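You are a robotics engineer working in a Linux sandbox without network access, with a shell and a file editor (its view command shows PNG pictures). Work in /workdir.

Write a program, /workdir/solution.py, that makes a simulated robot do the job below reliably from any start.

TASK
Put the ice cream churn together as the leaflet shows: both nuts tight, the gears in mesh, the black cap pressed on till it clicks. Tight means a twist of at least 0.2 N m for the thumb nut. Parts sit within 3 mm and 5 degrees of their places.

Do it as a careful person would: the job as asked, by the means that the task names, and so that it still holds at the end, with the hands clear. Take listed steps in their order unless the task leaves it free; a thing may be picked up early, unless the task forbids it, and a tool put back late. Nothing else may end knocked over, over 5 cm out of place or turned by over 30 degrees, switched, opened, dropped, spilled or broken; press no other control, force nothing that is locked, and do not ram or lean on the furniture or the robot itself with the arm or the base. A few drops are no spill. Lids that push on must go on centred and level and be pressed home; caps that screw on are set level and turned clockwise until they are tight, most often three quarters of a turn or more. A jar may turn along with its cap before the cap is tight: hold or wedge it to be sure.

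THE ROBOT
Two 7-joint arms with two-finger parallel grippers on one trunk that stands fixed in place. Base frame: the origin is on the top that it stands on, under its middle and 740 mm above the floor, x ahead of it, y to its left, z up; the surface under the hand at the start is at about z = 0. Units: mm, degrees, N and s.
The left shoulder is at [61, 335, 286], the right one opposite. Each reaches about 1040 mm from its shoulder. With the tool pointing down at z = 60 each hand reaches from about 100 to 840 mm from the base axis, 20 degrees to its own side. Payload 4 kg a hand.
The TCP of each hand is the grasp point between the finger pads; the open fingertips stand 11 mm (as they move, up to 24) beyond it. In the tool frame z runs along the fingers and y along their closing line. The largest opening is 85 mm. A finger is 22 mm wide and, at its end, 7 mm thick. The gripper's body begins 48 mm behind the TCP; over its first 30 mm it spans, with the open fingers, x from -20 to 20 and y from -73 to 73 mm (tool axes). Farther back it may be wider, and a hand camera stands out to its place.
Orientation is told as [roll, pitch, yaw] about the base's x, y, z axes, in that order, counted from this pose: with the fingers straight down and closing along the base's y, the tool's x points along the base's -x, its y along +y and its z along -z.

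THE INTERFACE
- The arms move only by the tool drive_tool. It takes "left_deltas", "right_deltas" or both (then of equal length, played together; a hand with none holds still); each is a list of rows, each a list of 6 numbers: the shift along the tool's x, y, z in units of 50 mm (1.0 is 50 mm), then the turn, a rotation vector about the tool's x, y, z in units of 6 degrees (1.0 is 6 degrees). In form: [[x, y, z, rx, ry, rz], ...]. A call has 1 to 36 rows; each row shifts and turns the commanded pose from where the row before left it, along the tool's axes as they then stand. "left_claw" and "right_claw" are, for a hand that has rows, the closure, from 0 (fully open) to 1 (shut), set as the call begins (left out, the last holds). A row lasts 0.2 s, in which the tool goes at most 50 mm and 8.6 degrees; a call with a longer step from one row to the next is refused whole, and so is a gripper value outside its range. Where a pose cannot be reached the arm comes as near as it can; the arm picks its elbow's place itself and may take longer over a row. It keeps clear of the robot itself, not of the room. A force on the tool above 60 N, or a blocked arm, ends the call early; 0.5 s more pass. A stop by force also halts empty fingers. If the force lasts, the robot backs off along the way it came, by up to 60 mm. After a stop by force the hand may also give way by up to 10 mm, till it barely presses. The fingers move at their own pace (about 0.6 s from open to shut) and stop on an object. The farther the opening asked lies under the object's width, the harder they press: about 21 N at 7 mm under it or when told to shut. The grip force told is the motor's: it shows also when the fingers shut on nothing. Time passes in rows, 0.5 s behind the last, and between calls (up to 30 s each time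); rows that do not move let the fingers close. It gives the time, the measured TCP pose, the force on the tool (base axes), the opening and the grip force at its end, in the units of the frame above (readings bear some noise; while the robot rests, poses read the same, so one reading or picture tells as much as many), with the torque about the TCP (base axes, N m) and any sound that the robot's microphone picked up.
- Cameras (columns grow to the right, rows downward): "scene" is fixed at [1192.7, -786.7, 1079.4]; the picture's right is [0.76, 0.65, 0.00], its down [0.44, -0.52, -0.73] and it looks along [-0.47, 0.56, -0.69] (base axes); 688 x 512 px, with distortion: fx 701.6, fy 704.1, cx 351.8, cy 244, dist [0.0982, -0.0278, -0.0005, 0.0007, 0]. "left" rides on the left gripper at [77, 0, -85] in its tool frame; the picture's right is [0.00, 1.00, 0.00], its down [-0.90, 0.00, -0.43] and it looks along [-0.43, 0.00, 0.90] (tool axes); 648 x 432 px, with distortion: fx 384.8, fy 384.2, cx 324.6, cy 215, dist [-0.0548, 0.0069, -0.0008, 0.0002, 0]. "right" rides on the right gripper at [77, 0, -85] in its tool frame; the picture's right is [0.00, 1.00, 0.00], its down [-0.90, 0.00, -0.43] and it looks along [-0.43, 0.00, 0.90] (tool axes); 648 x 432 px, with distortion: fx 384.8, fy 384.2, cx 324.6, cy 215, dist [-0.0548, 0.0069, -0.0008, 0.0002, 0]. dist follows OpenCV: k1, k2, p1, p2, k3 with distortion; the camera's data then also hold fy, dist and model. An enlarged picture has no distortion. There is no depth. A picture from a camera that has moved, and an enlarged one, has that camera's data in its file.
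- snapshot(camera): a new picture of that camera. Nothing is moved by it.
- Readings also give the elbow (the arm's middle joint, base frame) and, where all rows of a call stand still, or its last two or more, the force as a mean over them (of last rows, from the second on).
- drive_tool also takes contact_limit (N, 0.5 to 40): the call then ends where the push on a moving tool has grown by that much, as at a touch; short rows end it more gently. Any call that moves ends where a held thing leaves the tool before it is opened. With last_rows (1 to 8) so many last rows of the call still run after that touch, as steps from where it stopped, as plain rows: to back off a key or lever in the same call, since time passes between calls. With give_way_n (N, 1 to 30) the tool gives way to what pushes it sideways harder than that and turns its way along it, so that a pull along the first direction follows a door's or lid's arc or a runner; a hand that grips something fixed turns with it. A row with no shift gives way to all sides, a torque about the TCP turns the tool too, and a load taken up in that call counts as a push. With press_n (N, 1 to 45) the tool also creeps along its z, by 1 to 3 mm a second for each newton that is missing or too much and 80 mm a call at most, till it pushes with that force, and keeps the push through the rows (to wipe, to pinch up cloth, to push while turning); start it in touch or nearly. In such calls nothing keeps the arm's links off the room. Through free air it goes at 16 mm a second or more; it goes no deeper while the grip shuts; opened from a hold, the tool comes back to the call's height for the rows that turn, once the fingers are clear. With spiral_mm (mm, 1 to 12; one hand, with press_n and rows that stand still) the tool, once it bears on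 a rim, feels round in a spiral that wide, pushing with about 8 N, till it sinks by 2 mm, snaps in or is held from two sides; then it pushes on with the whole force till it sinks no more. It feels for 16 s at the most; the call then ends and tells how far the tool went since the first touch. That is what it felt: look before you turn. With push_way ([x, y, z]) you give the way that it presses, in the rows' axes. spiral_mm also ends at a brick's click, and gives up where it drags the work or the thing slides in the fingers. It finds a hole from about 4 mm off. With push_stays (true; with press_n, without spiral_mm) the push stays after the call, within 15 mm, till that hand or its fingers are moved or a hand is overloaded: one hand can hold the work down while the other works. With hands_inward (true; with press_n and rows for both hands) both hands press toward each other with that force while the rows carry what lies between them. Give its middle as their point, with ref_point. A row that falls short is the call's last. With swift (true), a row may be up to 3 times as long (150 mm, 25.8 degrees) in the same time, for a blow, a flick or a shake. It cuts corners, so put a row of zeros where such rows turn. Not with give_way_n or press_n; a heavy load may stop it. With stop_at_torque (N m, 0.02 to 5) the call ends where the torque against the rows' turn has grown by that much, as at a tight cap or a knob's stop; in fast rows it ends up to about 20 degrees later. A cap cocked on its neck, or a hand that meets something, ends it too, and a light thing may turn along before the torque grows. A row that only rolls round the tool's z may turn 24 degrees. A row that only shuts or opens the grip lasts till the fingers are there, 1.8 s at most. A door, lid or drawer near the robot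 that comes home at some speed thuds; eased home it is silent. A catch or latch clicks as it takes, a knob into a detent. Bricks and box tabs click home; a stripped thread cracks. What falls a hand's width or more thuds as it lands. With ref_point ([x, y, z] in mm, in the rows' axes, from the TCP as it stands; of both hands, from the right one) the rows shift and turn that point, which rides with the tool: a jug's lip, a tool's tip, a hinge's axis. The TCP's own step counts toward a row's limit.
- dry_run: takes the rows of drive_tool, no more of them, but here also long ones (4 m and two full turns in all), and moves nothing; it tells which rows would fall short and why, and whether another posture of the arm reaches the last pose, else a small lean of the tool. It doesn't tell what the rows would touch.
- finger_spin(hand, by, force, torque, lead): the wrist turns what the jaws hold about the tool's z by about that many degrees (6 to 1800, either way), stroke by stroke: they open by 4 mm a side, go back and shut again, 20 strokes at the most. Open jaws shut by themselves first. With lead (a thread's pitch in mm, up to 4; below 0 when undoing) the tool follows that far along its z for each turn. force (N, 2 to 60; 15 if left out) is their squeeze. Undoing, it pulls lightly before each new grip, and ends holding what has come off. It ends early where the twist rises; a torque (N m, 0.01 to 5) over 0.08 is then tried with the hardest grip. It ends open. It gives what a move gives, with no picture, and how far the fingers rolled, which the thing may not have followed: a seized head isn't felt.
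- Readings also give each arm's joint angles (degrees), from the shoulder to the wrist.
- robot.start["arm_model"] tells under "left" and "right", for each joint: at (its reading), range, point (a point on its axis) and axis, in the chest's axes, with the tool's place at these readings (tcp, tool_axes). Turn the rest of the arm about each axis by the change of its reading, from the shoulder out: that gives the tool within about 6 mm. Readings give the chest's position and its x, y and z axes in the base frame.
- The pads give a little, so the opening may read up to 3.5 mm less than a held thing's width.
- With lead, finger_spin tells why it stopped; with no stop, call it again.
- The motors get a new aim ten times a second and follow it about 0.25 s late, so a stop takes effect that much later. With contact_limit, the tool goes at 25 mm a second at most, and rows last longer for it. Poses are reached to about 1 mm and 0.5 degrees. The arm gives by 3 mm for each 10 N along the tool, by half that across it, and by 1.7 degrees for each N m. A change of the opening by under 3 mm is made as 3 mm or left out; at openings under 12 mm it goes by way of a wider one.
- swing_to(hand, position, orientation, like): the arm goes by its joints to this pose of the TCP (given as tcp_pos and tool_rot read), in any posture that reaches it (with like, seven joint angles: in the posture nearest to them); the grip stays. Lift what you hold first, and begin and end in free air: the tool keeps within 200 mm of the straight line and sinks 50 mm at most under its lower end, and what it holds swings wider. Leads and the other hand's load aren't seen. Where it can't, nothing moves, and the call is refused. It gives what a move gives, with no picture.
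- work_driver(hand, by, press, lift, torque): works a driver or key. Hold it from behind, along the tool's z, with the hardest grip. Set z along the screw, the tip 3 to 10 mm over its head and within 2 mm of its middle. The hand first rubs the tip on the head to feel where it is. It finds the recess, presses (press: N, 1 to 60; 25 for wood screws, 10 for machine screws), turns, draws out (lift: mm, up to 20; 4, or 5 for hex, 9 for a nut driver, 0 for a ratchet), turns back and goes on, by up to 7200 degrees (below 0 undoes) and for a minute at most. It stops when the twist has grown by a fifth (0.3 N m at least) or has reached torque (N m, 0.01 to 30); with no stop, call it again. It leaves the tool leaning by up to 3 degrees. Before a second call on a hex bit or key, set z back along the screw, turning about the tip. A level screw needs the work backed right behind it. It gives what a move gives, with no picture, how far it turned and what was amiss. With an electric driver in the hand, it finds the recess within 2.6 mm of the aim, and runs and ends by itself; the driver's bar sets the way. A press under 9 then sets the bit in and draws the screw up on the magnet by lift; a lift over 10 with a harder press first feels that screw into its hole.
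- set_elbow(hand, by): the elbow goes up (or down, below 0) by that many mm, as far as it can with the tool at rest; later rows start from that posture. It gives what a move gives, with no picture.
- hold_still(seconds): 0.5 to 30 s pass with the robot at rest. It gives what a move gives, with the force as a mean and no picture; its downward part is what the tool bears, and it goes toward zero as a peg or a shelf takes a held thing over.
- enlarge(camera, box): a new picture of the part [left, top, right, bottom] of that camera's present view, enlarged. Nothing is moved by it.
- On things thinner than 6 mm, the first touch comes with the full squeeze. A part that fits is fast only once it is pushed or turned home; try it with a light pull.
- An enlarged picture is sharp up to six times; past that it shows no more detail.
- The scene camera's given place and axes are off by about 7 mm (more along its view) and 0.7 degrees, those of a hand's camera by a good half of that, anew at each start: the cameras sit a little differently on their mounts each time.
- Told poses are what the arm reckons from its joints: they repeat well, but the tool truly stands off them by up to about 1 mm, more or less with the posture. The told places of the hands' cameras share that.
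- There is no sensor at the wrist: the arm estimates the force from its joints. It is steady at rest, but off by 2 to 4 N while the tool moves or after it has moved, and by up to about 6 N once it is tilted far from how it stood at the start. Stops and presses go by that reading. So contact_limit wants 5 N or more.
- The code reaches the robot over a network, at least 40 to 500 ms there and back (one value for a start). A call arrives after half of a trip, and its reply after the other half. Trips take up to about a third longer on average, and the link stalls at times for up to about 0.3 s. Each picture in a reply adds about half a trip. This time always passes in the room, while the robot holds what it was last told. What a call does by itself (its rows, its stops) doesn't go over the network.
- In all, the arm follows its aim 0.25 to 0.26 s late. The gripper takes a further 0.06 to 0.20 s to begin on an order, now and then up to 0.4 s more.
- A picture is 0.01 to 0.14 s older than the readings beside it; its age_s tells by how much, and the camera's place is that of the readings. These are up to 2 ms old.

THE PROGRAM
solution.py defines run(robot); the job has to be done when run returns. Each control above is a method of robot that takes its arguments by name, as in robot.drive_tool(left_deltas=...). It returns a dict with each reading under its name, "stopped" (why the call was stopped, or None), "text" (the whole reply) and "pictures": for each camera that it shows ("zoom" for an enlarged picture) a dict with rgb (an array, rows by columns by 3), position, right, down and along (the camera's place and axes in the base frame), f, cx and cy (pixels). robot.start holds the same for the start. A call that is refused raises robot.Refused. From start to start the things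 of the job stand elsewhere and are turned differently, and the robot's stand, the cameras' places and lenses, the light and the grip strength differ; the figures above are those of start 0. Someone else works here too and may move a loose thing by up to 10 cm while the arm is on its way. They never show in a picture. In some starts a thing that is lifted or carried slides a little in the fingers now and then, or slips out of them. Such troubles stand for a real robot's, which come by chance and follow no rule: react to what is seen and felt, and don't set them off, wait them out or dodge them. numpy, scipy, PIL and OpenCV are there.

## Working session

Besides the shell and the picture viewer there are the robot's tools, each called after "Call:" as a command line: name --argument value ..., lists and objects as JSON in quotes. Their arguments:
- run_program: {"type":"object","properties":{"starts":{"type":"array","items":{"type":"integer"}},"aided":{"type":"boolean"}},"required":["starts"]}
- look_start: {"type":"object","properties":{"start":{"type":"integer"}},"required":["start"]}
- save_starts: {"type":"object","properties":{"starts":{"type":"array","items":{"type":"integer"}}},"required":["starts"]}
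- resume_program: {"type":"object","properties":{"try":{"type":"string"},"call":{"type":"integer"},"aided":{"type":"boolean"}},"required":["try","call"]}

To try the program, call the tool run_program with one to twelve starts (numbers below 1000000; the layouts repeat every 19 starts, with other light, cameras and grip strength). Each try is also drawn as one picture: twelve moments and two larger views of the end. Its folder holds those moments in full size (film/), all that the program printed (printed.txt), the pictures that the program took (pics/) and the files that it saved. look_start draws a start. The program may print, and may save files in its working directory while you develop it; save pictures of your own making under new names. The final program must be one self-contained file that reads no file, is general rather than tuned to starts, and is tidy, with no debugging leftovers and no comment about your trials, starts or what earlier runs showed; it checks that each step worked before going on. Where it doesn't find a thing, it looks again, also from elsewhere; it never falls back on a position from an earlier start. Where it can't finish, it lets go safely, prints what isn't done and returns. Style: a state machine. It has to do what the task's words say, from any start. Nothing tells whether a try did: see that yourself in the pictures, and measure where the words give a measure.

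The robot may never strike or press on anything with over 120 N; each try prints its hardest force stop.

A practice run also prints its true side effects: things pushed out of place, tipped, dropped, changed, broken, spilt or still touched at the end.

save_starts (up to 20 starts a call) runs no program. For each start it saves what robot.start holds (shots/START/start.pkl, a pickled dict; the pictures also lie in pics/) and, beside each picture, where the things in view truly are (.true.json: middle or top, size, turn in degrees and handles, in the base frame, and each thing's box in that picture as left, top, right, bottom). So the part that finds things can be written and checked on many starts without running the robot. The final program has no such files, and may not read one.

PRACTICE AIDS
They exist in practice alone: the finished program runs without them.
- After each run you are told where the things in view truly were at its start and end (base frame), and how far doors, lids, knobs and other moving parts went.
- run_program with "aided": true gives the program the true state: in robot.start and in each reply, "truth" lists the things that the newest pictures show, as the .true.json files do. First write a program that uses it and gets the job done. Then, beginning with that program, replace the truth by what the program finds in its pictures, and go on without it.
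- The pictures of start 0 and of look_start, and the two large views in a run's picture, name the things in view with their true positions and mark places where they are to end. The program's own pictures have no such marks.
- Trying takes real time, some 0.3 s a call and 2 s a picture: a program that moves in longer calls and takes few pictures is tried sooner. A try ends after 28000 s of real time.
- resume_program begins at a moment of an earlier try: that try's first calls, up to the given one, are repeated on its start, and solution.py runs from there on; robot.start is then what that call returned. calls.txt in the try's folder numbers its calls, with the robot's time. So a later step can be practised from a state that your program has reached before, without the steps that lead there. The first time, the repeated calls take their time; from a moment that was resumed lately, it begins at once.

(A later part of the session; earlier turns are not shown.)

```bash
cd /workdir/dev; python3 lv.py 022:230 118 162 a | cut -c1-250; echo; python3 lv.py 022:230 272 300 a | cut -c1-220; grep -n "BLOCK = " -A4 src/b_parts.py; grep -n "def block_shape" -A14 src/b_parts.py; cat mont.py
```

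```text
118 298s TRACK 034 block match 0.58 len 322 (675.7 -218.0 13.4 yaw -105.7 tilt 0.5) d=[1.58 3.45 -0.64] r=[0.27 -0.29 0.73]
118 298s STATE grasp block
119 302s {n13 contact_limit: 6.0} [676.5 -213.9 126.9] [0.3 -0.7 -105.8] [-0.7 0.6 2.2] 39.3 
120 303s {n1 claw 1.0} [676.6 -213.9 127.0] [0.2 -0.6 -105.8] [-0.5 0.6 2.1] 18.0 
121 305s {n6} [675.9 -214.0 162.1] [0.2 -0.6 -105.8] [-1.3 0.0 -1.3] 18.0 
121 305s STATE carry block
122 305s HELD 035 block match 0.55 len 296 tool axes d=[-0.32 -0.4 0.42] r=[0.21 -0.01 0.03] hold [-4.32 -0.4 114.33]
123 311s {n20} [509.2 2.9 266.7] [-0.1 0.1 -135.0] [-1.2 0.4 0.4] 18.0 
123 311s STATE align block
124 313s {n7} [509.3 73.8 270.9] [-0.1 0.1 -135.0] [-0.3 0.0 -0.7] 18.0 
126 316s {n10} [559.0 54.0 271.6] [0.5 0.0 -135.0] [-0.8 -0.6 -1.2] 18.0 
128 318s {n7} [509.9 4.4 266.0] [-0.1 -0.2 -135.0] [-0.9 -0.1 -1.5] 18.0 
129 318s HELD 036 block match 0.49 len 263 tool axes d=[0.47 0.34 -0.3] r=[-0.3 0.36 -0.4] hold [-3.85 -0.05 114.04]
129 318s TRACK 037 pail match 0.74 len 2902 (550.8 46.8 11.1 yaw 90.2 tilt 0.2) d=[-0.15 0.63 -0.31] r=[0.16 -0.15 0.3]
129 318s STATE insert block
130 326s {n5} [509.7 5.0 256.4] [0.3 -0.3 -135.4] [-0.3 -0.2 0.3] 18.0 
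131 333s {n28 contact_limit: 6.0} [510.1 4.5 137.2] [0.2 -0.4 -135.4] [-0.7 -0.1 0.2] 18.0 TOUCH 
132 333s HELD 038 block match 0.67 len 138 tool axes d=[-4.73 -0.47 0.05] r=[0.3 -3.27 0.23] hold [-8.58 -0.52 114.09]
132 333s TROUBLE insert the block has gone down beside its seat
132 333s STATE recover block
133 338s {n16} [509.9 4.9 264.2] [0.3 -0.4 -135.4] [-0.1 0.1 -1.0] 18.0 
133 338s STATE carry block
134 338s HELD 039 block match 0.48 len 262 tool axes d=[4.33 0.39 0.04] r=[-0.27 3.07 -0.26] hold [-4.25 -0.13 114.13]
135 345s {n2} [510.0 4.5 266.0] [-0.2 -0.2 -135.4] [-0.1 0.2 -0.7] 18.0 
135 345s STATE align block
136 348s {n7} [509.8 75.1 270.3] [-0.2 -0.3 -135.3] [-1.6 0.1 -0.7] 18.0 
138 351s {n11} [559.6 55.0 270.7] [0.1 -0.2 -135.0] [-1.2 0.5 -1.4] 18.0 
140 353s {n7} [510.2 4.6 265.7] [0.1 -0.2 -135.0] [-0.4 0.6 -0.6] 18.0 
141 353s HELD 040 block match 0.49 len 265 tool axes d=[0.01 0.11 -0.14] r=[-0.04 -0.05 -0.05] hold [-4.24 -0.02 113.99]
141 353s TRACK 041 pail match 0.75 len 2896 (550.9 46.8 11.0 yaw 90.1 tilt 0.2) d=[0.08 0.08 -0.15] r=[0.19 -0.11 -0.09]
141 353s STATE insert block
142 363s {n5} [510.2 5.6 256.0] [0.1 -0.2 -135.5] [-0.2 0.1 -0.5] 18.0 
143 369s {n28 contact_limit: 6.0} [509.1 5.2 137.2] [0.1 -0.2 -135.5] [0.4 -0.5 -0.6] 18.0 TOUCH 
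144 369s HELD 042 block match 0.68 len 140 tool axes d=[-4.77 -0.42 0.02] r=[0.26 -3.31 0.35] hold [-9.01 -0.44 114.02]
144 369s TROUBLE insert the block has gone down beside its seat
144 369s STATE recover block
145 374s {n16} [509.5 6.5 265.5] [0.1 -0.2 -135.5] [-0.6 0.6 -2.0] 18.0 
145 374s STATE put_back block
145 374s STATE carry block
146 374s HELD 043 block match 0.48 len 261 tool axes d=[4.41 0.52 0.04] r=[-0.32 3.11 -0.35] hold [-4.6 0.07 114.06]
147 385s {n20} [676.7 -214.3 162.6] [0.1 -0.6 -106.3] [-0.2 -0.2 -0.5] 18.0 
147 385s STATE set_down block
148 385s HELD 044 block match 0.56 len 299 tool axes d=[-0.52 -0.31 0.29] r=[0.27 -0.36 0.49] hold [-5.12 -0.24 114.34]
149 389s {n11 contact_limit: 6.0} [676.8 -213.3 127.1] [0.1 0.1 -105.3] [-0.7 0.9 1.6] 18.0 
150 390s {n1 claw 0.69} [676.7 -213.7 126.5] [0.1 0.1 -105.3] [-0.2 0.3 1.8] 27.2 
151 392s {n6} [676.5 -213.5 158.6] [0.2 0.1 -105.3] [-0.3 0.0 -0.4] 27.2 
152 394s {n7 claw 0.0} [612.4 -183.8 281.3] [18.0 8.8 -103.9] [-0.7 0.9 -0.1] 84.8 
154 397s {n11 claw 0.0} [672.7 -329.7 271.9] [1.0 19.8 -165.1] [-0.4 1.2 1.7] 84.8 
155 397s RECOG 045_155_recog_block [677.24 -212.19 63.84] match 0.60 len 598 merit 355 (676.3 -217.0 11.6 yaw -105.2 tilt 0.3)
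155 397s STATE choose block
155 397s STATE approach plan right block final from (654.0 -111.2 14.8 yaw -90.9 tilt 0.5) lean 0 grip [-4. 0. 113.92] goal (507.1 2.9 21.0 yaw -134.9 tilt 0.0)
156 403s {n13 claw 0.54} [657.4 -130.7 182.7] [2.0 0.8 -98.6] [-0.4 -0.1 1.7] 39.6 
158 406s {n5} [655.0 -107.7 173.8] [-0.8 0.1 -90.5] [-0.4 -0.5 1.4] 39.6 
159 406s TRACK 046 block match 0.59 len 327 (655.2 -108.9 13.7 yaw -90.2 tilt 0.5) d=[1.28 2.3 -1.14] r=[-0.65 -0.24 0.72]
159 406s STATE grasp block
160 409s {n13 contact_limit: 6.0} [655.3 -104.9 128.2] [0.0 -0.6 -90.1] [-1.4 0.2 1.8] 39.6 
161 410s {n1 claw 1.0} [655.3 -104.9 128.2] [0.1 -0.6 -90.1] [-1.3 0.2 1.9] 18.0 
162 412s {n6} [655.1 -105.3 163.7] [0.0 -0.6 -90.0] [-0.3 0.7 -0.8] 18.0 
162 412s STATE carry block

272 645s {n1 claw 0.0} [527.7 50.0 207.5] [1.7 0.2 -89.8] [2.6 -2.1 -1.9] 85.2 
273 645s TRACK 125 bridge match 0.72 len 541 (550.3 43.6 161.5 yaw 90.1 tilt 0.2) d=[0.17 -0.28 -0.01] r=[-0.19 0.04 0.05]
273 645s STATE choose bridge
273 645s STATE approach plan left thumb nut final from (722.2 352.4 12.2 yaw -8.0 tilt 1.1) lean 1 grip [0. 0. 28.09] goal (550.1 131.9 171.5 yaw -15.0 tilt 0.0)
274 651s {n13 claw 0.45} [722.9 352.3 174.3] [-0.4 1.0 -83.0] [1.8 -0.9 -1.0] 47.3 
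276 654s {n6} [722.4 351.8 84.7] [-0.4 1.0 -83.0] [0.5 -1.6 -1.7] 47.3 
277 654s TRACK 134 thumbnut match 0.94 len 129 (722.5 351.7 12.3 yaw -8.1 tilt 0.5) d=[0.27 -0.73 0.1] r=[-1.43 -0.59 -0.11]
277 654s STATE grasp thumb nut
278 657s {n12 contact_limit: 6.0} [722.0 352.3 39.5] [0.0 -0.5 -82.7] [1.4 0.2 -1.7] 47.3 
279 659s {n1 claw 1.0} [722.0 352.4 39.5] [0.0 -0.5 -82.7] [1.4 0.1 -1.7] 0.0 
280 660s {n1 claw 0.45} [722.1 352.3 39.6] [0.0 -0.5 -82.7] [1.3 0.3 -1.6] 46.8 
280 660s TROUBLE grasp the fingers didnt close on the thumb nut as they should
280 660s STATE recover thumb nut
281 662s {n8} [722.1 352.7 85.4] [0.1 -0.5 -82.8] [1.1 -1.7 -2.1] 46.8 
281 662s STATE choose thumb nut
281 662s STATE survey thumb nut
282 665s {n10} [639.8 380.5 380.0] [0.0 -0.3 -44.8] [0.8 -1.0 -1.5] 46.8 
283 667s {n1 claw 1.0} [639.9 380.4 379.9] [0.0 -0.3 -44.8] [0.6 -0.7 -1.5] 0.0 
285 671s {n16} [640.1 381.1 379.8] [-0.1 -0.1 -134.9] [-1.2 -1.9 0.6] 0.0 
286 671s RECOG pail [550. 116.67 76.] match 0.23 len 952 merit -976 (553.9 70.1 14.0 yaw 89.9 tilt 0.4)
286 671s RECOG 135_286_recog_pail [550.11 43.91 95.5] match 0.42 len 1553 merit 263 (549.3 40.3 15.1 yaw 89.5 tilt 1.9)
286 671s TRACK 136 pail match 0.30 len 716 (551.1 62.1 11.0 yaw 85.9 tilt 0.0) d=[-2.8 -8. 0.] r=[0. 0. -4.07]
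287 681s {n7 claw 0.0} [677.9 403.3 243.5] [-0.2 -0.2 -134.8] [1.7 -1.8 -1.4] 85.2 
289 683s {n8 claw 0.0} [632.7 239.9 243.2] [0.0 0.2 -164.6] [0.2 -2.4 -1.7] 85.2 
290 683s RECOG 139_290_recog_thumbnut [645.33 370.33 20.] match 0.78 len 229 merit 190 (644.9 371.4 11.7 yaw 25.9 tilt 0.4)
290 683s RECOG small gear [645.33 370.33 20.] match 0.11 len 66 merit -256 (655.9 365.1 24.2 yaw 70.5 tilt 78.7)
290 683s STATE choose thumb nut
290 683s STATE approach plan left thumb nut final from (644.9 371.4 11.7 yaw 25.9 tilt 0.4) lean 0 grip [0. 0. 28.09] goal (550.1 131.9 171.5 yaw 0.0 tilt 0.0)
291 696s {n5 claw 0.45} [638.3 298.0 172.5] [0.0 0.2 -166.6] [1.6 -1.7 -3.2] 47.3 
293 698s {n7} [644.3 371.3 84.0] [-0.3 0.4 -169.1] [0.1 -2.1 0.4] 47.3 
294 698s TRACK 140 thumbnut match 0.89 len 123 (644.9 372.2 11.8 yaw 26.4 tilt 0.2) d=[0. 0.79 0.06] r=[-0.42 0.3 0.5]
294 698s STATE grasp thumb nut
295 702s {n12 contact_limit: 6.0} [644.9 373.1 40.2] [0.3 0.1 -168.6] [0.5 -0.6 0.2] 47.3 
296 703s {n1 claw 1.0} [645.1 373.2 39.6] [0.4 -0.3 -168.6] [1.2 0.2 0.3] 25.2 
297 705s {n6} [645.8 373.1 74.5] [0.4 -0.3 -168.6] [-0.3 -1.5 -3.0] 25.2 
297 705s STATE carry thumb nut
298 705s HELD 141 thumbnut match 0.86 len 94 tool axes d=[-0.43 -0.11 -0.16] r=[0.89 0.14 0.23] hold [-0.43 -0.11 27.93]
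299 710s {n19} [549.6 132.1 222.2] [0.8 0.1 165.2] [0.5 -2.8 -2.2] 24.0 
299 710s STATE align thumb nut
300 712s {n5} [574.7 107.9 227.3] [0.8 0.1 165.2] [1.3 -1.8 -0.8] 24.0 
280:BLOCK = Kind("freezer block", block_shape(), Spot("blue", 55, 22), lies((0,), ROUND), fallen((0, 90, 180, 270)),
281-             [Pinch(17.6, 84, 103, (90, 270), (-4, 0), cover=12, slant=30), Pinch(17.6, 84, 103, ROUND, cost=3.0, cover=12)],
282-             seat=10, entry=125, slant=45, wiggle=1.5, plain=0.36, body=83, fallen_spot=Spot("blue", 22, 36))
283-PADDLE = Kind("paddle", paddle_shape(), Spot("cream", 65, 20), lies((0,), range(0, 180, 15)),
284-              fallen((0,)) + fallen((60, 90, 120), (100, 75)),
133:def block_shape():
134-    """A freezer block; its origin lies under the knob and its x axis points away from the canister."""
135-    outer = [74.8 * heading(angle)[:2] for angle in np.linspace(-41.3, 41.3, 13)]
136-    inner = [49.1 * heading(angle)[:2] for angle in np.linspace(39.1, -39.1, 13)]
137-    shape = Shape(2.0).prism(np.array(outer + inner) - (62, 0), 0, 83, strip=True)
138-    return shape.lathe([(0, 83), (8.8, 83), (8.8, 103), (7.2, 105), (0, 105)], 24).done()
139-
140-
141-def paddle_shape():
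142-    shape = Shape(1.2).lathe([(0, 0), (2.5, 0), (4, 2), (4, 144.8), (0, 144.8)], 16)
143-    shape.prism(circle(2.8 * 2 ** 0.5, 4, 45), 144.8, PADDLE_LENGTH)
144-    for yaw in (0, 180):
145-        shape.box((30.5, -2.3, 25), (36.5, 2.3, 95), frame=upright((0, 0, 0), yaw))
146-        for z in (25, 54.5, 84):
147-            shape.box((4, -2.3, z), (30.5, 2.3, z + 11), frame=upright((0, 0, 0), yaw))
import sys,cv2,numpy as np,os
def mont(files,out='/tmp/a.png',cols=3,w=648,gamma=1.0):
    ims=[]
    for f in files:
        a=cv2.imread(f) if isinstance(f,str) else f
        if a is None: continue
        a=cv2.resize(a,(w,int(a.shape[0]*w/a.shape[1])),interpolation=cv2.INTER_AREA if w<a.shape[1] else cv2.INTER_CUBIC)
        if gamma!=1: a=(255*(a/255.)**gamma).astype(np.uint8)
        if isinstance(f,str): cv2.putText(a,os.path.basename(f)[:-4],(4,14),0,0.5,(0,255,255),1)
        ims.append(a)
    h=max(a.shape[0] for a in ims)
    ims=[cv2.copyMakeBorder(a,0,h-a.shape[0],0,0,0) for a in ims]
    while len(ims)%cols: ims.append(ims[0]*0)
    cv2.imwrite(out,np.vstack([np.hstack(ims[i:i+cols]) for i in range(0,len(ims),cols)]))
if __name__=='__main__':
    mont(sys.argv[3:],cols=int(sys.argv[1]),w=int(sys.argv[2]),gamma=float(os.environ.get('G',1)),out=os.environ.get('O','/tmp/a.png'))
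```

```bash
cd /workdir/dev; d=../runs/022_start230; e=../runs/022_start227; f=../runs/022_start224; python3 mont.py 3 560 $d/ov_036* $d/ov_038* $d/ov_042* $f/ov_034* $f/ov_036* $e/ov_030*; python3 lv.py 022:227 88 112 a | cut -c1-200; python3 lv.py 022:224 128 150 a | cut -c1-200
```

```text
88 233s HELD 023 block match 0.65 len 287 tool axes d=[0.15 -0.42 0.87] r=[0.14 0.16 -0.3] hold [3.81 -0.15 114.4]
88 233s TRACK 024 pail match 0.63 len 2512 (451.5 -3.9 11.9 yaw 90.1 tilt 0.2) d=[-0.18 0.08 -0.05] r=[0.15 -0.01 0.02]
88 233s STATE insert block
89 237s {n5} [492.2 -45.9 257.6] [-0.3 -0.4 135.1] [-1.9 1.4 -0.8] 17.9 
90 243s {n28 contact_limit: 6.0} [492.3 -45.1 135.9] [-0.2 -0.3 135.1] [-1.3 0.2 3.8] 17.9 
90 243s STATE let_go block
91 245s {n1 claw 0.69} [492.1 -45.3 136.0] [-0.3 -0.4 135.1] [-0.9 0.5 0.8] 27.3 
92 246s {n6} [492.4 -45.2 166.9] [-0.3 -0.4 135.1] [-2.3 1.1 0.3] 27.3 
92 246s STATE verify block
93 246s TRACK 025 block match 0.55 len 124 (495.3 -46.8 23.4 yaw -44.7 tilt 0.1) d=[-0.15 0.81 1.49] r=[0. 0.08 0.22]
94 250s {n8 claw 0.0} [502.1 -88.6 296.8] [-0.3 -0.1 105.2] [-2.8 -0.2 -0.3] 85.3 
96 254s {n20 claw 0.0} [523.5 -11.5 296.0] [0.1 -0.3 -134.7] [-1.6 -1.1 0.0] 85.3 
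97 257s set_elbow {hand: right by: 37.76} [523.6 -12.0 296.1] [0.0 -0.3 -134.8] [-1.0 1.7 1.0] 85.3 
98 257s TRACK 028 block match 0.44 len 275 (495.0 -47.1 21.4 yaw -45.7 tilt 0.0) d=[-0.43 0.57 -0.45] r=[0.01 0.04 -0.78]
98 257s TROUBLE verify the block isnt home
98 257s STATE recover block
99 259s {n2} [523.4 -12.4 297.1] [0.0 -0.3 -134.8] [-0.7 2.5 0.1] 85.3 
99 259s STATE choose block
99 259s STATE approach plan right block final from (429.3 -176.7 13.0 yaw -87.8 tilt 0.4) lean 0 grip [-4. 0. 113.92] goal (407.8 -47.8 21.9 yaw -134.9 tilt 0.0)
100 266s {n9 claw 0.54} [438.9 -153.6 186.1] [0.2 -0.4 -93.0] [-1.9 0.6 -0.5] 39.5 
102 268s {n2} [428.1 -172.8 172.4] [0.2 -0.4 -87.7] [-0.9 0.5 -0.1] 39.5 
103 268s TRACK 031 block match 0.49 len 273 (431.6 -174.8 13.3 yaw -87.4 tilt 0.6) d=[2.31 1.86 0.28] r=[-0.2 -0.19 0.43]
103 268s STATE grasp block
104 271s {n13 contact_limit: 6.0} [430.0 -170.5 127.2] [0.1 -0.4 -87.7] [-0.7 0.6 1.6] 39.5 
105 272s {n1 claw 1.0} [430.1 -170.5 127.2] [0.1 -0.4 -87.3] [-1.0 0.3 1.7] 17.9 
106 274s {n6} [430.9 -170.5 162.4] [0.1 -0.4 -87.2] [-1.4 -0.9 -2.1] 17.9 
106 274s STATE carry block
107 274s HELD 032 block match 0.52 len 282 tool axes d=[-0.67 -0.09 0.67] r=[0.11 0.23 0.28] hold [-4.67 -0.09 114.58]
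108 284s {n17} [410.1 -43.6 266.2] [0.2 -0.3 -134.6] [-3.3 0.0 0.9] 17.9 
108 284s STATE align block
109 287s {n7} [459.7 5.5 271.4] [0.2 -0.4 -134.6] [-3.4 0.3 -1.3] 17.9 
111 290s {n11} [410.2 25.2 271.3] [0.2 0.0 -134.7] [-1.6 -0.5 -0.9] 17.9 
128 392s HELD 033 block match 0.68 len 303 tool axes d=[0.3 0.48 1.26] r=[-0.28 0.34 0.55] hold [4.3 0.48 115.18]
129 399s {n21} [526.6 90.4 267.3] [-0.2 -0.3 -89.6] [-0.8 -0.3 -0.9] 18.1 
129 399s STATE align block
130 402s {n7} [477.1 40.7 272.1] [-0.2 -0.3 -89.5] [-1.3 0.2 -1.2] 18.1 
132 406s {n9} [527.1 55.8 271.9] [-0.2 -0.3 -89.6] [-1.7 -0.3 -1.9] 18.1 
134 408s {n5} [526.9 91.0 267.3] [-0.2 -0.3 -89.5] [0.1 -1.1 -2.3] 18.1 
135 408s HELD 034 block match 0.60 len 268 tool axes d=[0.31 -0.45 -0.37] r=[0.27 0.39 -0.36] hold [4.61 0.03 114.81]
135 408s TRACK 035 pail match 0.66 len 2668 (526.7 33.3 11.8 yaw 44.9 tilt 0.0) d=[-0.32 0.33 -0.26] r=[0.01 -0.04 0.03]
135 408s STATE insert block
136 413s {n5} [526.7 91.0 257.1] [0.0 -0.8 -89.5] [0.0 -1.4 -2.1] 18.1 
137 420s {n28 contact_limit: 6.0} [527.4 91.7 141.3] [0.0 -0.8 -89.5] [-1.3 -1.4 -0.7] 18.1 TOUCH 
138 420s HELD 036 block match 0.61 len 108 tool axes d=[-5.36 0.33 4.62] r=[-0.28 -2.98 -0.04] hold [-0.75 0.36 119.43]
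138 420s TROUBLE insert the block has gone down beside its seat
138 420s STATE recover block
139 430s {n16} [527.1 92.3 271.3] [0.1 -0.8 -89.5] [-0.3 -0.6 -1.5] 18.1 
139 430s STATE carry block
140 430s HELD 037 block match 0.62 len 282 tool axes d=[5.51 -0.56 0.18] r=[0.38 3.64 2.74] hold [4.76 -0.2 119.61]
141 433s {n2} [526.6 92.9 271.5] [-0.3 -1.6 -87.2] [-1.0 -1.0 -1.6] 18.1 
141 433s STATE align block
142 436s {n7} [477.3 42.7 276.8] [-0.1 -1.5 -87.2] [-1.3 0.5 -2.7] 18.1 
144 440s {n9} [527.3 57.8 276.6] [-0.1 -1.5 -87.2] [-1.2 -0.9 -1.3] 18.1 
146 442s {n5} [526.2 92.8 271.9] [0.2 -1.2 -87.2] [-0.6 -1.0 -1.8] 18.1 
147 442s HELD 038 block match 0.61 len 278 tool axes d=[0.11 -0.04 -0.05] r=[0.03 0.08 0.1] hold [4.87 -0.24 119.57]
147 442s TRACK 039 pail match 0.64 len 2606 (526.9 33.6 11.4 yaw 45.0 tilt 0.1) d=[0.24 0.24 -0.47] r=[0.02 -0.07 0.07]
147 442s STATE insert block
148 448s {n5} [526.9 92.4 261.2] [0.2 -1.6 -86.8] [-1.1 -0.4 -2.1] 18.1 
149 454s {n28 contact_limit: 6.0} [527.6 91.1 141.5] [0.1 -1.6 -86.8] [1.3 0.1 -1.2] 18.1 TOUCH 
149 454s STATE let_go block
150 456s {n1 claw 0.69} [527.6 91.3 141.8] [0.2 -1.6 -86.8] [1.2 -0.5 0.3] 27.3 
```

View /tmp/a.png

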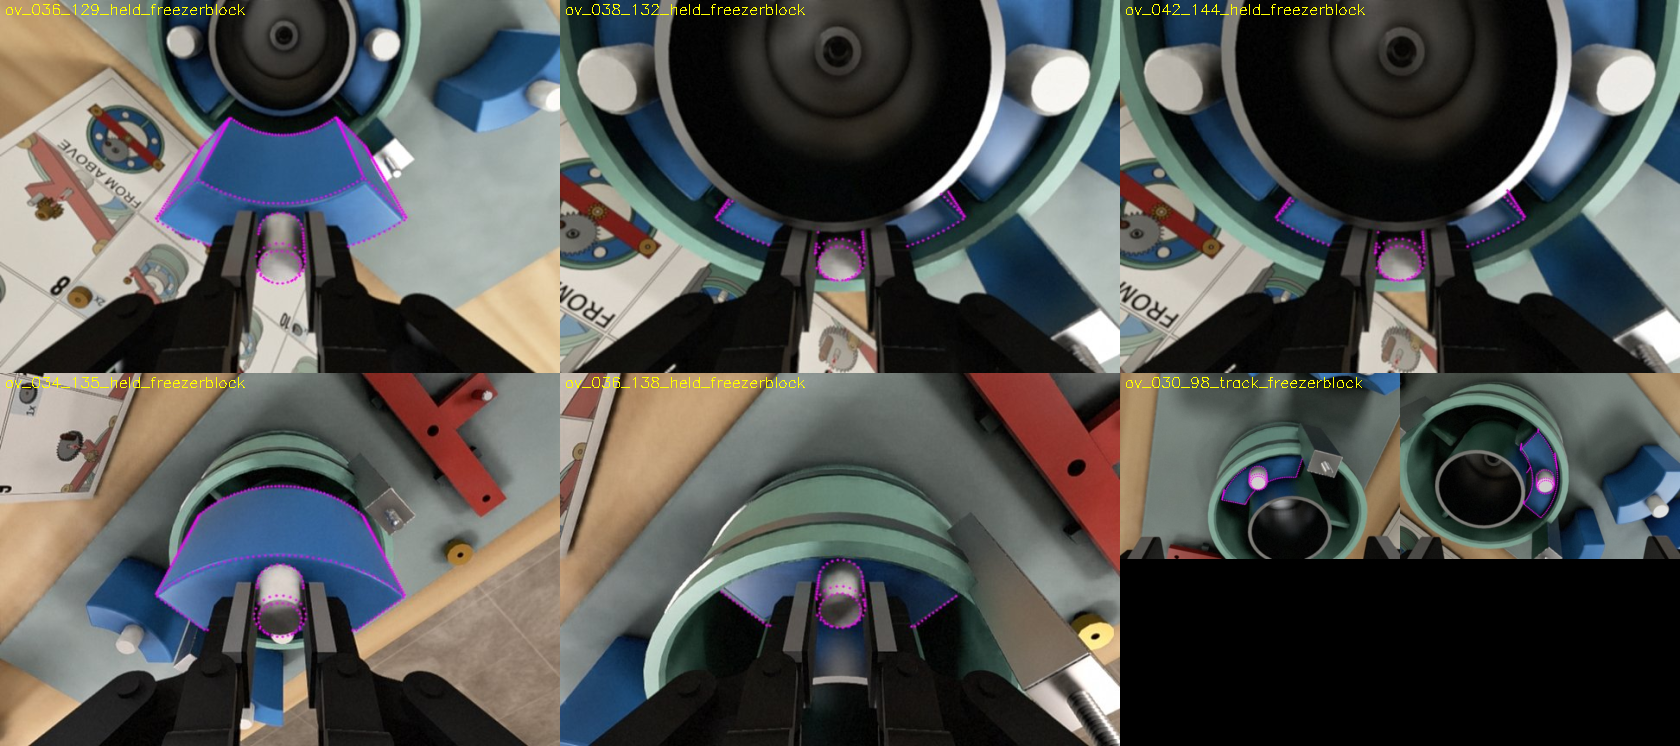

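```bash
cd /workdir/dev; sed -n 222,322p src/b_parts.py; python3 lv.py 022:207 186 226 a | cut -c1-200
```

```text
def fallen(spins, tilts=(90, 70, 50, 30)):
    """Rotations that lay a part on its side or lean it on something, with each spin about its axis, pointing every way."""
    return [turn(Z, yaw) @ turn(X, tilt) @ turn(Z, spin) for tilt in tilts for yaw in range(0, 360, 15) for spin in spins]


def end_for_end(length):
    return pose((0, 0, length), turn(X, 180))


# The patch by which a part is first made out in a picture.
Spot = collections.namedtuple("Spot", "tint height radius")


class Kind:
    """What a part is, how it may lie and be held, and where it goes. Heights count from the pail's foot."""

    def __init__(self, name, shape, spot=None, usual=(), unusual=(), pinches=(), seat=0, entry=0, slant=30, rests=(0,),
                 push=8.0, wiggle=0.0, slack=2.0, play=lies((0,)), plain=0.42, twins=(), body=0, fallen_spot=None, mouth=None):
        self.name, self.shape, self.pinches = name, shape, pinches
        self.spot, self.fallen_spot = spot, fallen_spot or spot
        self.usual, self.unusual = usual, unusual  # the ways in which it may lie
        self.seat, self.entry = seat, entry  # its foot when home, and when it first meets what takes it
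        self.slant = slant  # how far the tool may lean from its axis while it is put in
        self.rests = rests  # tilts at which it may be set down to be taken anew
        self.push, self.wiggle = push, wiggle  # the force that seats it, and a turn to try where it catches
        self.slack = slack  # how far over its seat it may rest before it is pressed or screwed home
        self.hover = entry - seat + 15  # how far over its seat it is carried
        self.play = play  # turns about its foot that it may have taken on its seat
        self.plain = plain  # the share of its edges that a picture must bear out there
        self.twins = twins  # poses, in its own frame, in which it looks nearly the same
        self.body = body  # of a tall part, the length that looks alike from both ends
        self.mouth = mouth  # a dark opening: its frame, with z pointing inward, and its inner and outer radius

    def has_toppled(self, frame):
        return self.body > 0 and tilt_of(frame) > 40

    def twins_of(self, frame):
        return [frame @ twin for twin in [*self.twins, *[end_for_end(self.body)] * self.has_toppled(frame)]]

    def grips(self):
        tools, notes = zip(*(pinch.grips() for pinch in self.pinches))
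        return np.concatenate(tools), *np.concatenate(notes).T

    def can_pinch(self, grip, width):
        """Whether the fingers of this grip meet nothing else of the part."""
        points, margin = transform(inverse(grip), self.shape.cloud), 2.0 if self.shape.radius > SMALL and width < 80 else 0.4
        return all(gripper_gap(points + (0, 0, back), min(width + extra, 85), 3) > least
                   for extra, back, least in ((3, 0, 0.4), (9, 0, margin), (9, 15, margin)))


ROUND = range(0, 360, 15)
ANY_TILT = range(0, 181, 20)
CANISTER = Kind("canister", canister_shape(), Spot("dark", 105, 24), lies((0, 12), step=10), fallen((0,)),
                [Pinch(5, 91, 115, range(0, 360, 20), radius=39.6, cover=12, slant=30),
                 *(Pinch(84, low, low + 30, ROUND, cost=7.0, cover=12, slant=90) for low in (45, 82))], seat=10, entry=105,
                body=115, fallen_spot=Spot("grey", 42, 45), mouth=(end_for_end(115), 38.8, 42))
BLOCK = Kind("freezer block", block_shape(), Spot("blue", 55, 22), lies((0,), ROUND), fallen((0, 90, 180, 270)),
             [Pinch(17.6, 84, 103, (90, 270), (-4, 0), cover=12, slant=30), Pinch(17.6, 84, 103, ROUND, cost=3.0, cover=12)],
             seat=10, entry=125, slant=45, wiggle=1.5, plain=0.36, body=83, fallen_spot=Spot("blue", 22, 36))
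PADDLE = Kind("paddle", paddle_shape(), Spot("cream", 65, 20), lies((0,), range(0, 180, 15)),
              fallen((0,)) + fallen((60, 90, 120), (100, 75)),
              [Pinch(5.6, 145, 165, (0, 180)), Pinch(5.6, 145, 165, (90, 270), cost=2.5),
               Pinch(8, 122, 144, range(0, 360, 30), cost=3.0)], seat=15, entry=125, slant=60, rests=(),
              play=lies((0, 1.5, 3), step=2), plain=0.3, body=120, fallen_spot=Spot("edges", 8, 35))
LID = Kind("lid", lid_shape(), Spot("white", 10, 35), lies((0, 12), step=10), lies((150, 180)),
           [Pinch(26, 11, 27, ROUND)], seat=118, entry=180, push=15.0, slack=4.0)
BRIDGE = Kind("bridge", bridge_shape(), Spot("red", 15, 28), lies((0,), range(0, 360, 6)), fallen((90, 180, 270), (90,)),
              [Pinch(70, 0, 10, (90, 270), (0, 21)), *(Pinch(28, 0, 10, (90, 270), (x, 0), cost=1.5) for x in (-30, 30))],
              seat=150, entry=180, play=lies((0,), (0, -4, 4)))
NUT = Kind("thumb nut", nut_shape(), Spot("brass", 9, 11), lies(ANY_TILT), (),
           [Pinch(25.1, 5, 15, range(15, 360, 30))], seat=160, entry=168, slant=0, rests=(0, 90, 100), slack=7.0,
           play=lies((0,), (0, 10, 20)), twins=spins_of((10, 20)))
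GEAR = Kind("small gear", gear_shape(), Spot("brass", 9, 11), lies(ANY_TILT, (0, 15)), (),
            [Pinch(16, 9, 21, ROUND), Pinch(27.3, 0, 9, range(15, 360, 30), cost=1.0)],
            seat=160, entry=180, slant=15, rests=(0, 15, 30, 115), wiggle=6.0, twins=spins_of((30, 60)))
CRANK = Kind("crank gear", crank_shape(), Spot("grey", 6, 26), lies((0, 16), range(0, 360, 20)),
             lies((140,), range(0, 360, 30)),
             [Pinch(63.8, 0, 9, range(6, 360, 12)), Pinch(12, 17, 37, ROUND, (20, 0), cost=1.5)],
             seat=160, entry=180, slant=15, wiggle=2.0, twins=spins_of(range(12, 360, 12)))
CAP = Kind("black cap", cap_shape(), Spot("black", 8, 7), lies((0, 20, 45, 70, 90, 110, 135, 160, 180)), (),
           [Pinch(15, 0, 14, ROUND)], seat=170, entry=180, slant=0, rests=(0, 90), push=25.0, slack=8.5,
           twins=[end_for_end(14), end_for_end(17)], mouth=(np.eye(4), 4.2, 7.5))
LEAFLET_ORDER = [CANISTER, BLOCK, BLOCK, BLOCK, BLOCK, PADDLE, LID, BRIDGE, NUT, NUT, GEAR, CRANK, CAP]
PAIL = Kind("pail", pail_shape(), Spot("green", 65, 70), lies((0,), range(0, 180, 8)), twins=spins_of((-8, -4, 4, 8)))
BOARD = Kind("board", board_shape())
STAND = Kind("stand", stand_shape())
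LEAFLET = Kind("leaflet", leaflet_shape())


class Thing:
    """One thing in the room; its frame is None while its place is unknown."""

    def __init__(self, kind, frame=None):
        self.kind, self.shape, self.frame = kind, kind.shape, frame
        self.home = False
        self.felt_at = None  # the seat on which it was felt to go home, till it is taken again

    def middle(self):
        return transform(self.frame, self.shape.middle)
186 474s {n2} [492.7 260.5 229.1] [-0.3 -0.4 179.9] [-0.2 1.4 0.9] 27.2 
187 474s TRACK 056 paddle match 0.45 len 405 (494.3 262.5 17.9 yaw 89.4 tilt 0.8) d=[3.48 0.79 -0.] r=[0.48 -0.11 -0.37]
187 474s STATE grasp paddle
188 478s {n12 contact_limit: 6.0} [495.9 259.7 185.0] [-0.8 -0.6 179.4] [0.7 -0.2 0.8] 27.2 
189 480s {n1 claw 1.0} [495.9 259.7 185.1] [-0.7 -0.6 178.9] [-0.1 -0.1 1.0] 5.8 
190 482s {n6} [495.5 259.7 220.3] [-0.8 -0.6 178.9] [-0.5 0.4 -1.7] 5.8 
190 482s STATE carry paddle
191 482s HELD 057 paddle match 0.48 len 442 tool axes d=[0.95 -0.29 0.27] r=[-0.09 -0.1 -0.25] hold [0.95 -0.29 167.7]
192 490s {n19} [549.2 -7.4 319.1] [-0.2 0.1 150.0] [0.4 2.3 -1.0] 5.8 
192 490s STATE align paddle
193 492s {n7} [499.6 -56.5 323.7] [-0.3 0.1 150.0] [-0.5 2.1 -1.0] 5.8 
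195 495s {n9} [523.3 18.1 322.5] [0.1 0.4 150.0] [1.1 0.7 -0.6] 5.8 
197 498s {n5} [548.5 -7.0 317.9] [-0.2 0.0 149.5] [-0.7 0.5 -1.7] 5.8 
198 498s HELD 058 paddle match 0.50 len 462 tool axes d=[-0.1 -0.75 0.04] r=[0.27 -0.01 -0.14] hold [0.85 -1.05 167.74]
198 498s TRACK 059 canister match 0.60 len 1162 (547.1 -3.3 19.9 yaw 15.0 tilt 0.3) d=[-2.05 3.41 -0.84] r=[0.32 0.09 0.]
198 498s STATE insert paddle
199 504s {n5} [546.1 -4.1 309.5] [0.5 0.1 149.5] [0.7 1.7 0.1] 5.8 
200 510s {n27 contact_limit: 6.0} [546.8 -4.3 198.9] [0.4 0.2 149.4] [-0.4 2.0 3.3] 5.8 TOUCH 
201 510s HELD 060 paddle match 0.39 len 355 tool axes d=[0.82 2.07 0.01] r=[-0.77 -0.07 -0.3] hold [1.67 1.03 167.76]
202 514s {n2} [545.9 -4.6 202.1] [0.3 0.2 149.4] [-0.3 2.5 0.4] 5.8 
203 516s {n6 contact_limit: 6.0} [544.9 -4.1 198.9] [-0.4 0.1 149.4] [-1.3 2.1 0.7] 5.8 TOUCH 
204 534s {n5 press_n: 8.0  spiral_mm: 3.0} [541.9 -3.9 198.0] [-0.5 0.4 149.4] [2.2 0.7 6.6] 5.8 {the left tool went since the first touch: [-3.0 -0.2 -0.8]}
205 535s {n2} [541.5 -3.8 198.0] [-0.6 0.3 149.4] [1.9 1.0 2.8] 5.8 
205 535s TROUBLE insert the paddle stays 4 mm above its seat
205 535s STATE recover paddle
206 539s {n16} [540.6 -3.4 316.6] [-0.4 -0.1 149.4] [-1.6 1.4 -0.8] 5.8 
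206 539s STATE carry paddle
207 539s HELD 061 paddle match 0.56 len 531 tool axes d=[4.83 -0.1 8.19] r=[0.02 4. 0.33] hold [6.5 0.93 175.95]
208 544s {n2} [551.5 -7.8 326.0] [-0.8 -3.6 149.9] [-1.5 2.8 -1.6] 5.8 
208 544s STATE align paddle
209 547s {n7} [501.8 -56.9 331.2] [-0.8 -3.5 149.9] [1.3 1.1 -1.1] 5.8 
211 550s {n9} [526.2 17.7 331.2] [-0.7 -3.7 149.5] [0.2 -0.9 -0.2] 5.8 
213 552s {n5} [551.7 -8.1 325.8] [-0.3 -4.0 149.4] [-0.3 1.8 0.3] 5.8 
214 552s HELD 062 paddle match 0.55 len 521 tool axes d=[-0.01 0.4 -0.19] r=[-0.1 -0.06 0.4] hold [6.49 1.32 175.75]
214 552s TRACK 063 canister match 0.55 len 956 (546.8 -3.0 19.8 yaw 15.0 tilt 0.3) d=[-0.33 0.3 -0.13] r=[0.01 -0.01 -0.]
214 552s STATE insert paddle
215 556s {n5} [551.6 -6.9 317.8] [-0.7 -3.7 150.5] [0.9 2.4 2.2] 5.8 
216 562s {n27 contact_limit: 6.0} [550.5 -7.5 199.5] [-0.7 -3.7 150.4] [0.7 1.5 0.0] 5.8 
216 562s STATE let_go paddle
217 563s {n1 claw 0.83} [550.5 -7.5 199.7] [-0.7 -3.7 150.4] [0.6 1.6 0.7] 14.7 
218 565s {n6} [552.1 -8.3 231.1] [-0.7 -3.7 150.4] [0.2 0.6 -1.6] 14.7 
218 565s STATE verify paddle
219 567s {n1 claw 0.0} [552.2 -8.3 231.6] [-0.7 -3.7 150.5] [0.4 0.6 -1.0] 84.8 
220 567s TRACK 064 paddle match 0.39 len 372 (546.7 -3.6 24.9 yaw 59.7 tilt 0.2) d=[-0.03 -0.67 -0.89] r=[0.05 0.15 -0.31]
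220 567s STATE choose paddle
220 567s STATE approach plan right lid final from (673.6 -337.0 9.8 yaw -0.5 tilt 0.2) lean 0 grip [0. 0. 37.03] goal (546.8 -3.0 128.8 yaw 30.0 tilt 0.0)
221 581s {n19} [400.9 559.6 379.3] [0.0 -0.2 -90.4] [-0.5 0.5 0.1] 84.8 
222 584s {n11 claw 0.44} [627.8 -372.1 163.2] [-0.4 -0.3 127.1] [0.0 -0.9 0.4] 48.0 
224 587s {n7} [673.9 -336.8 91.8] [-0.1 -0.1 134.5] [1.0 -0.8 1.6] 48.0 
225 587s TRACK 109 lid match 0.83 len 402 (677.5 -339.3 10.8 yaw 0.6 tilt 0.1) d=[3.97 -2.25 1.05] r=[-0.1 0.19 1.12]
225 587s STATE grasp lid
226 591s {n12 contact_limit: 6.0} [677.8 -338.4 48.3] [0.0 -0.1 135.5] [0.8 -2.1 1.7] 48.0 
```

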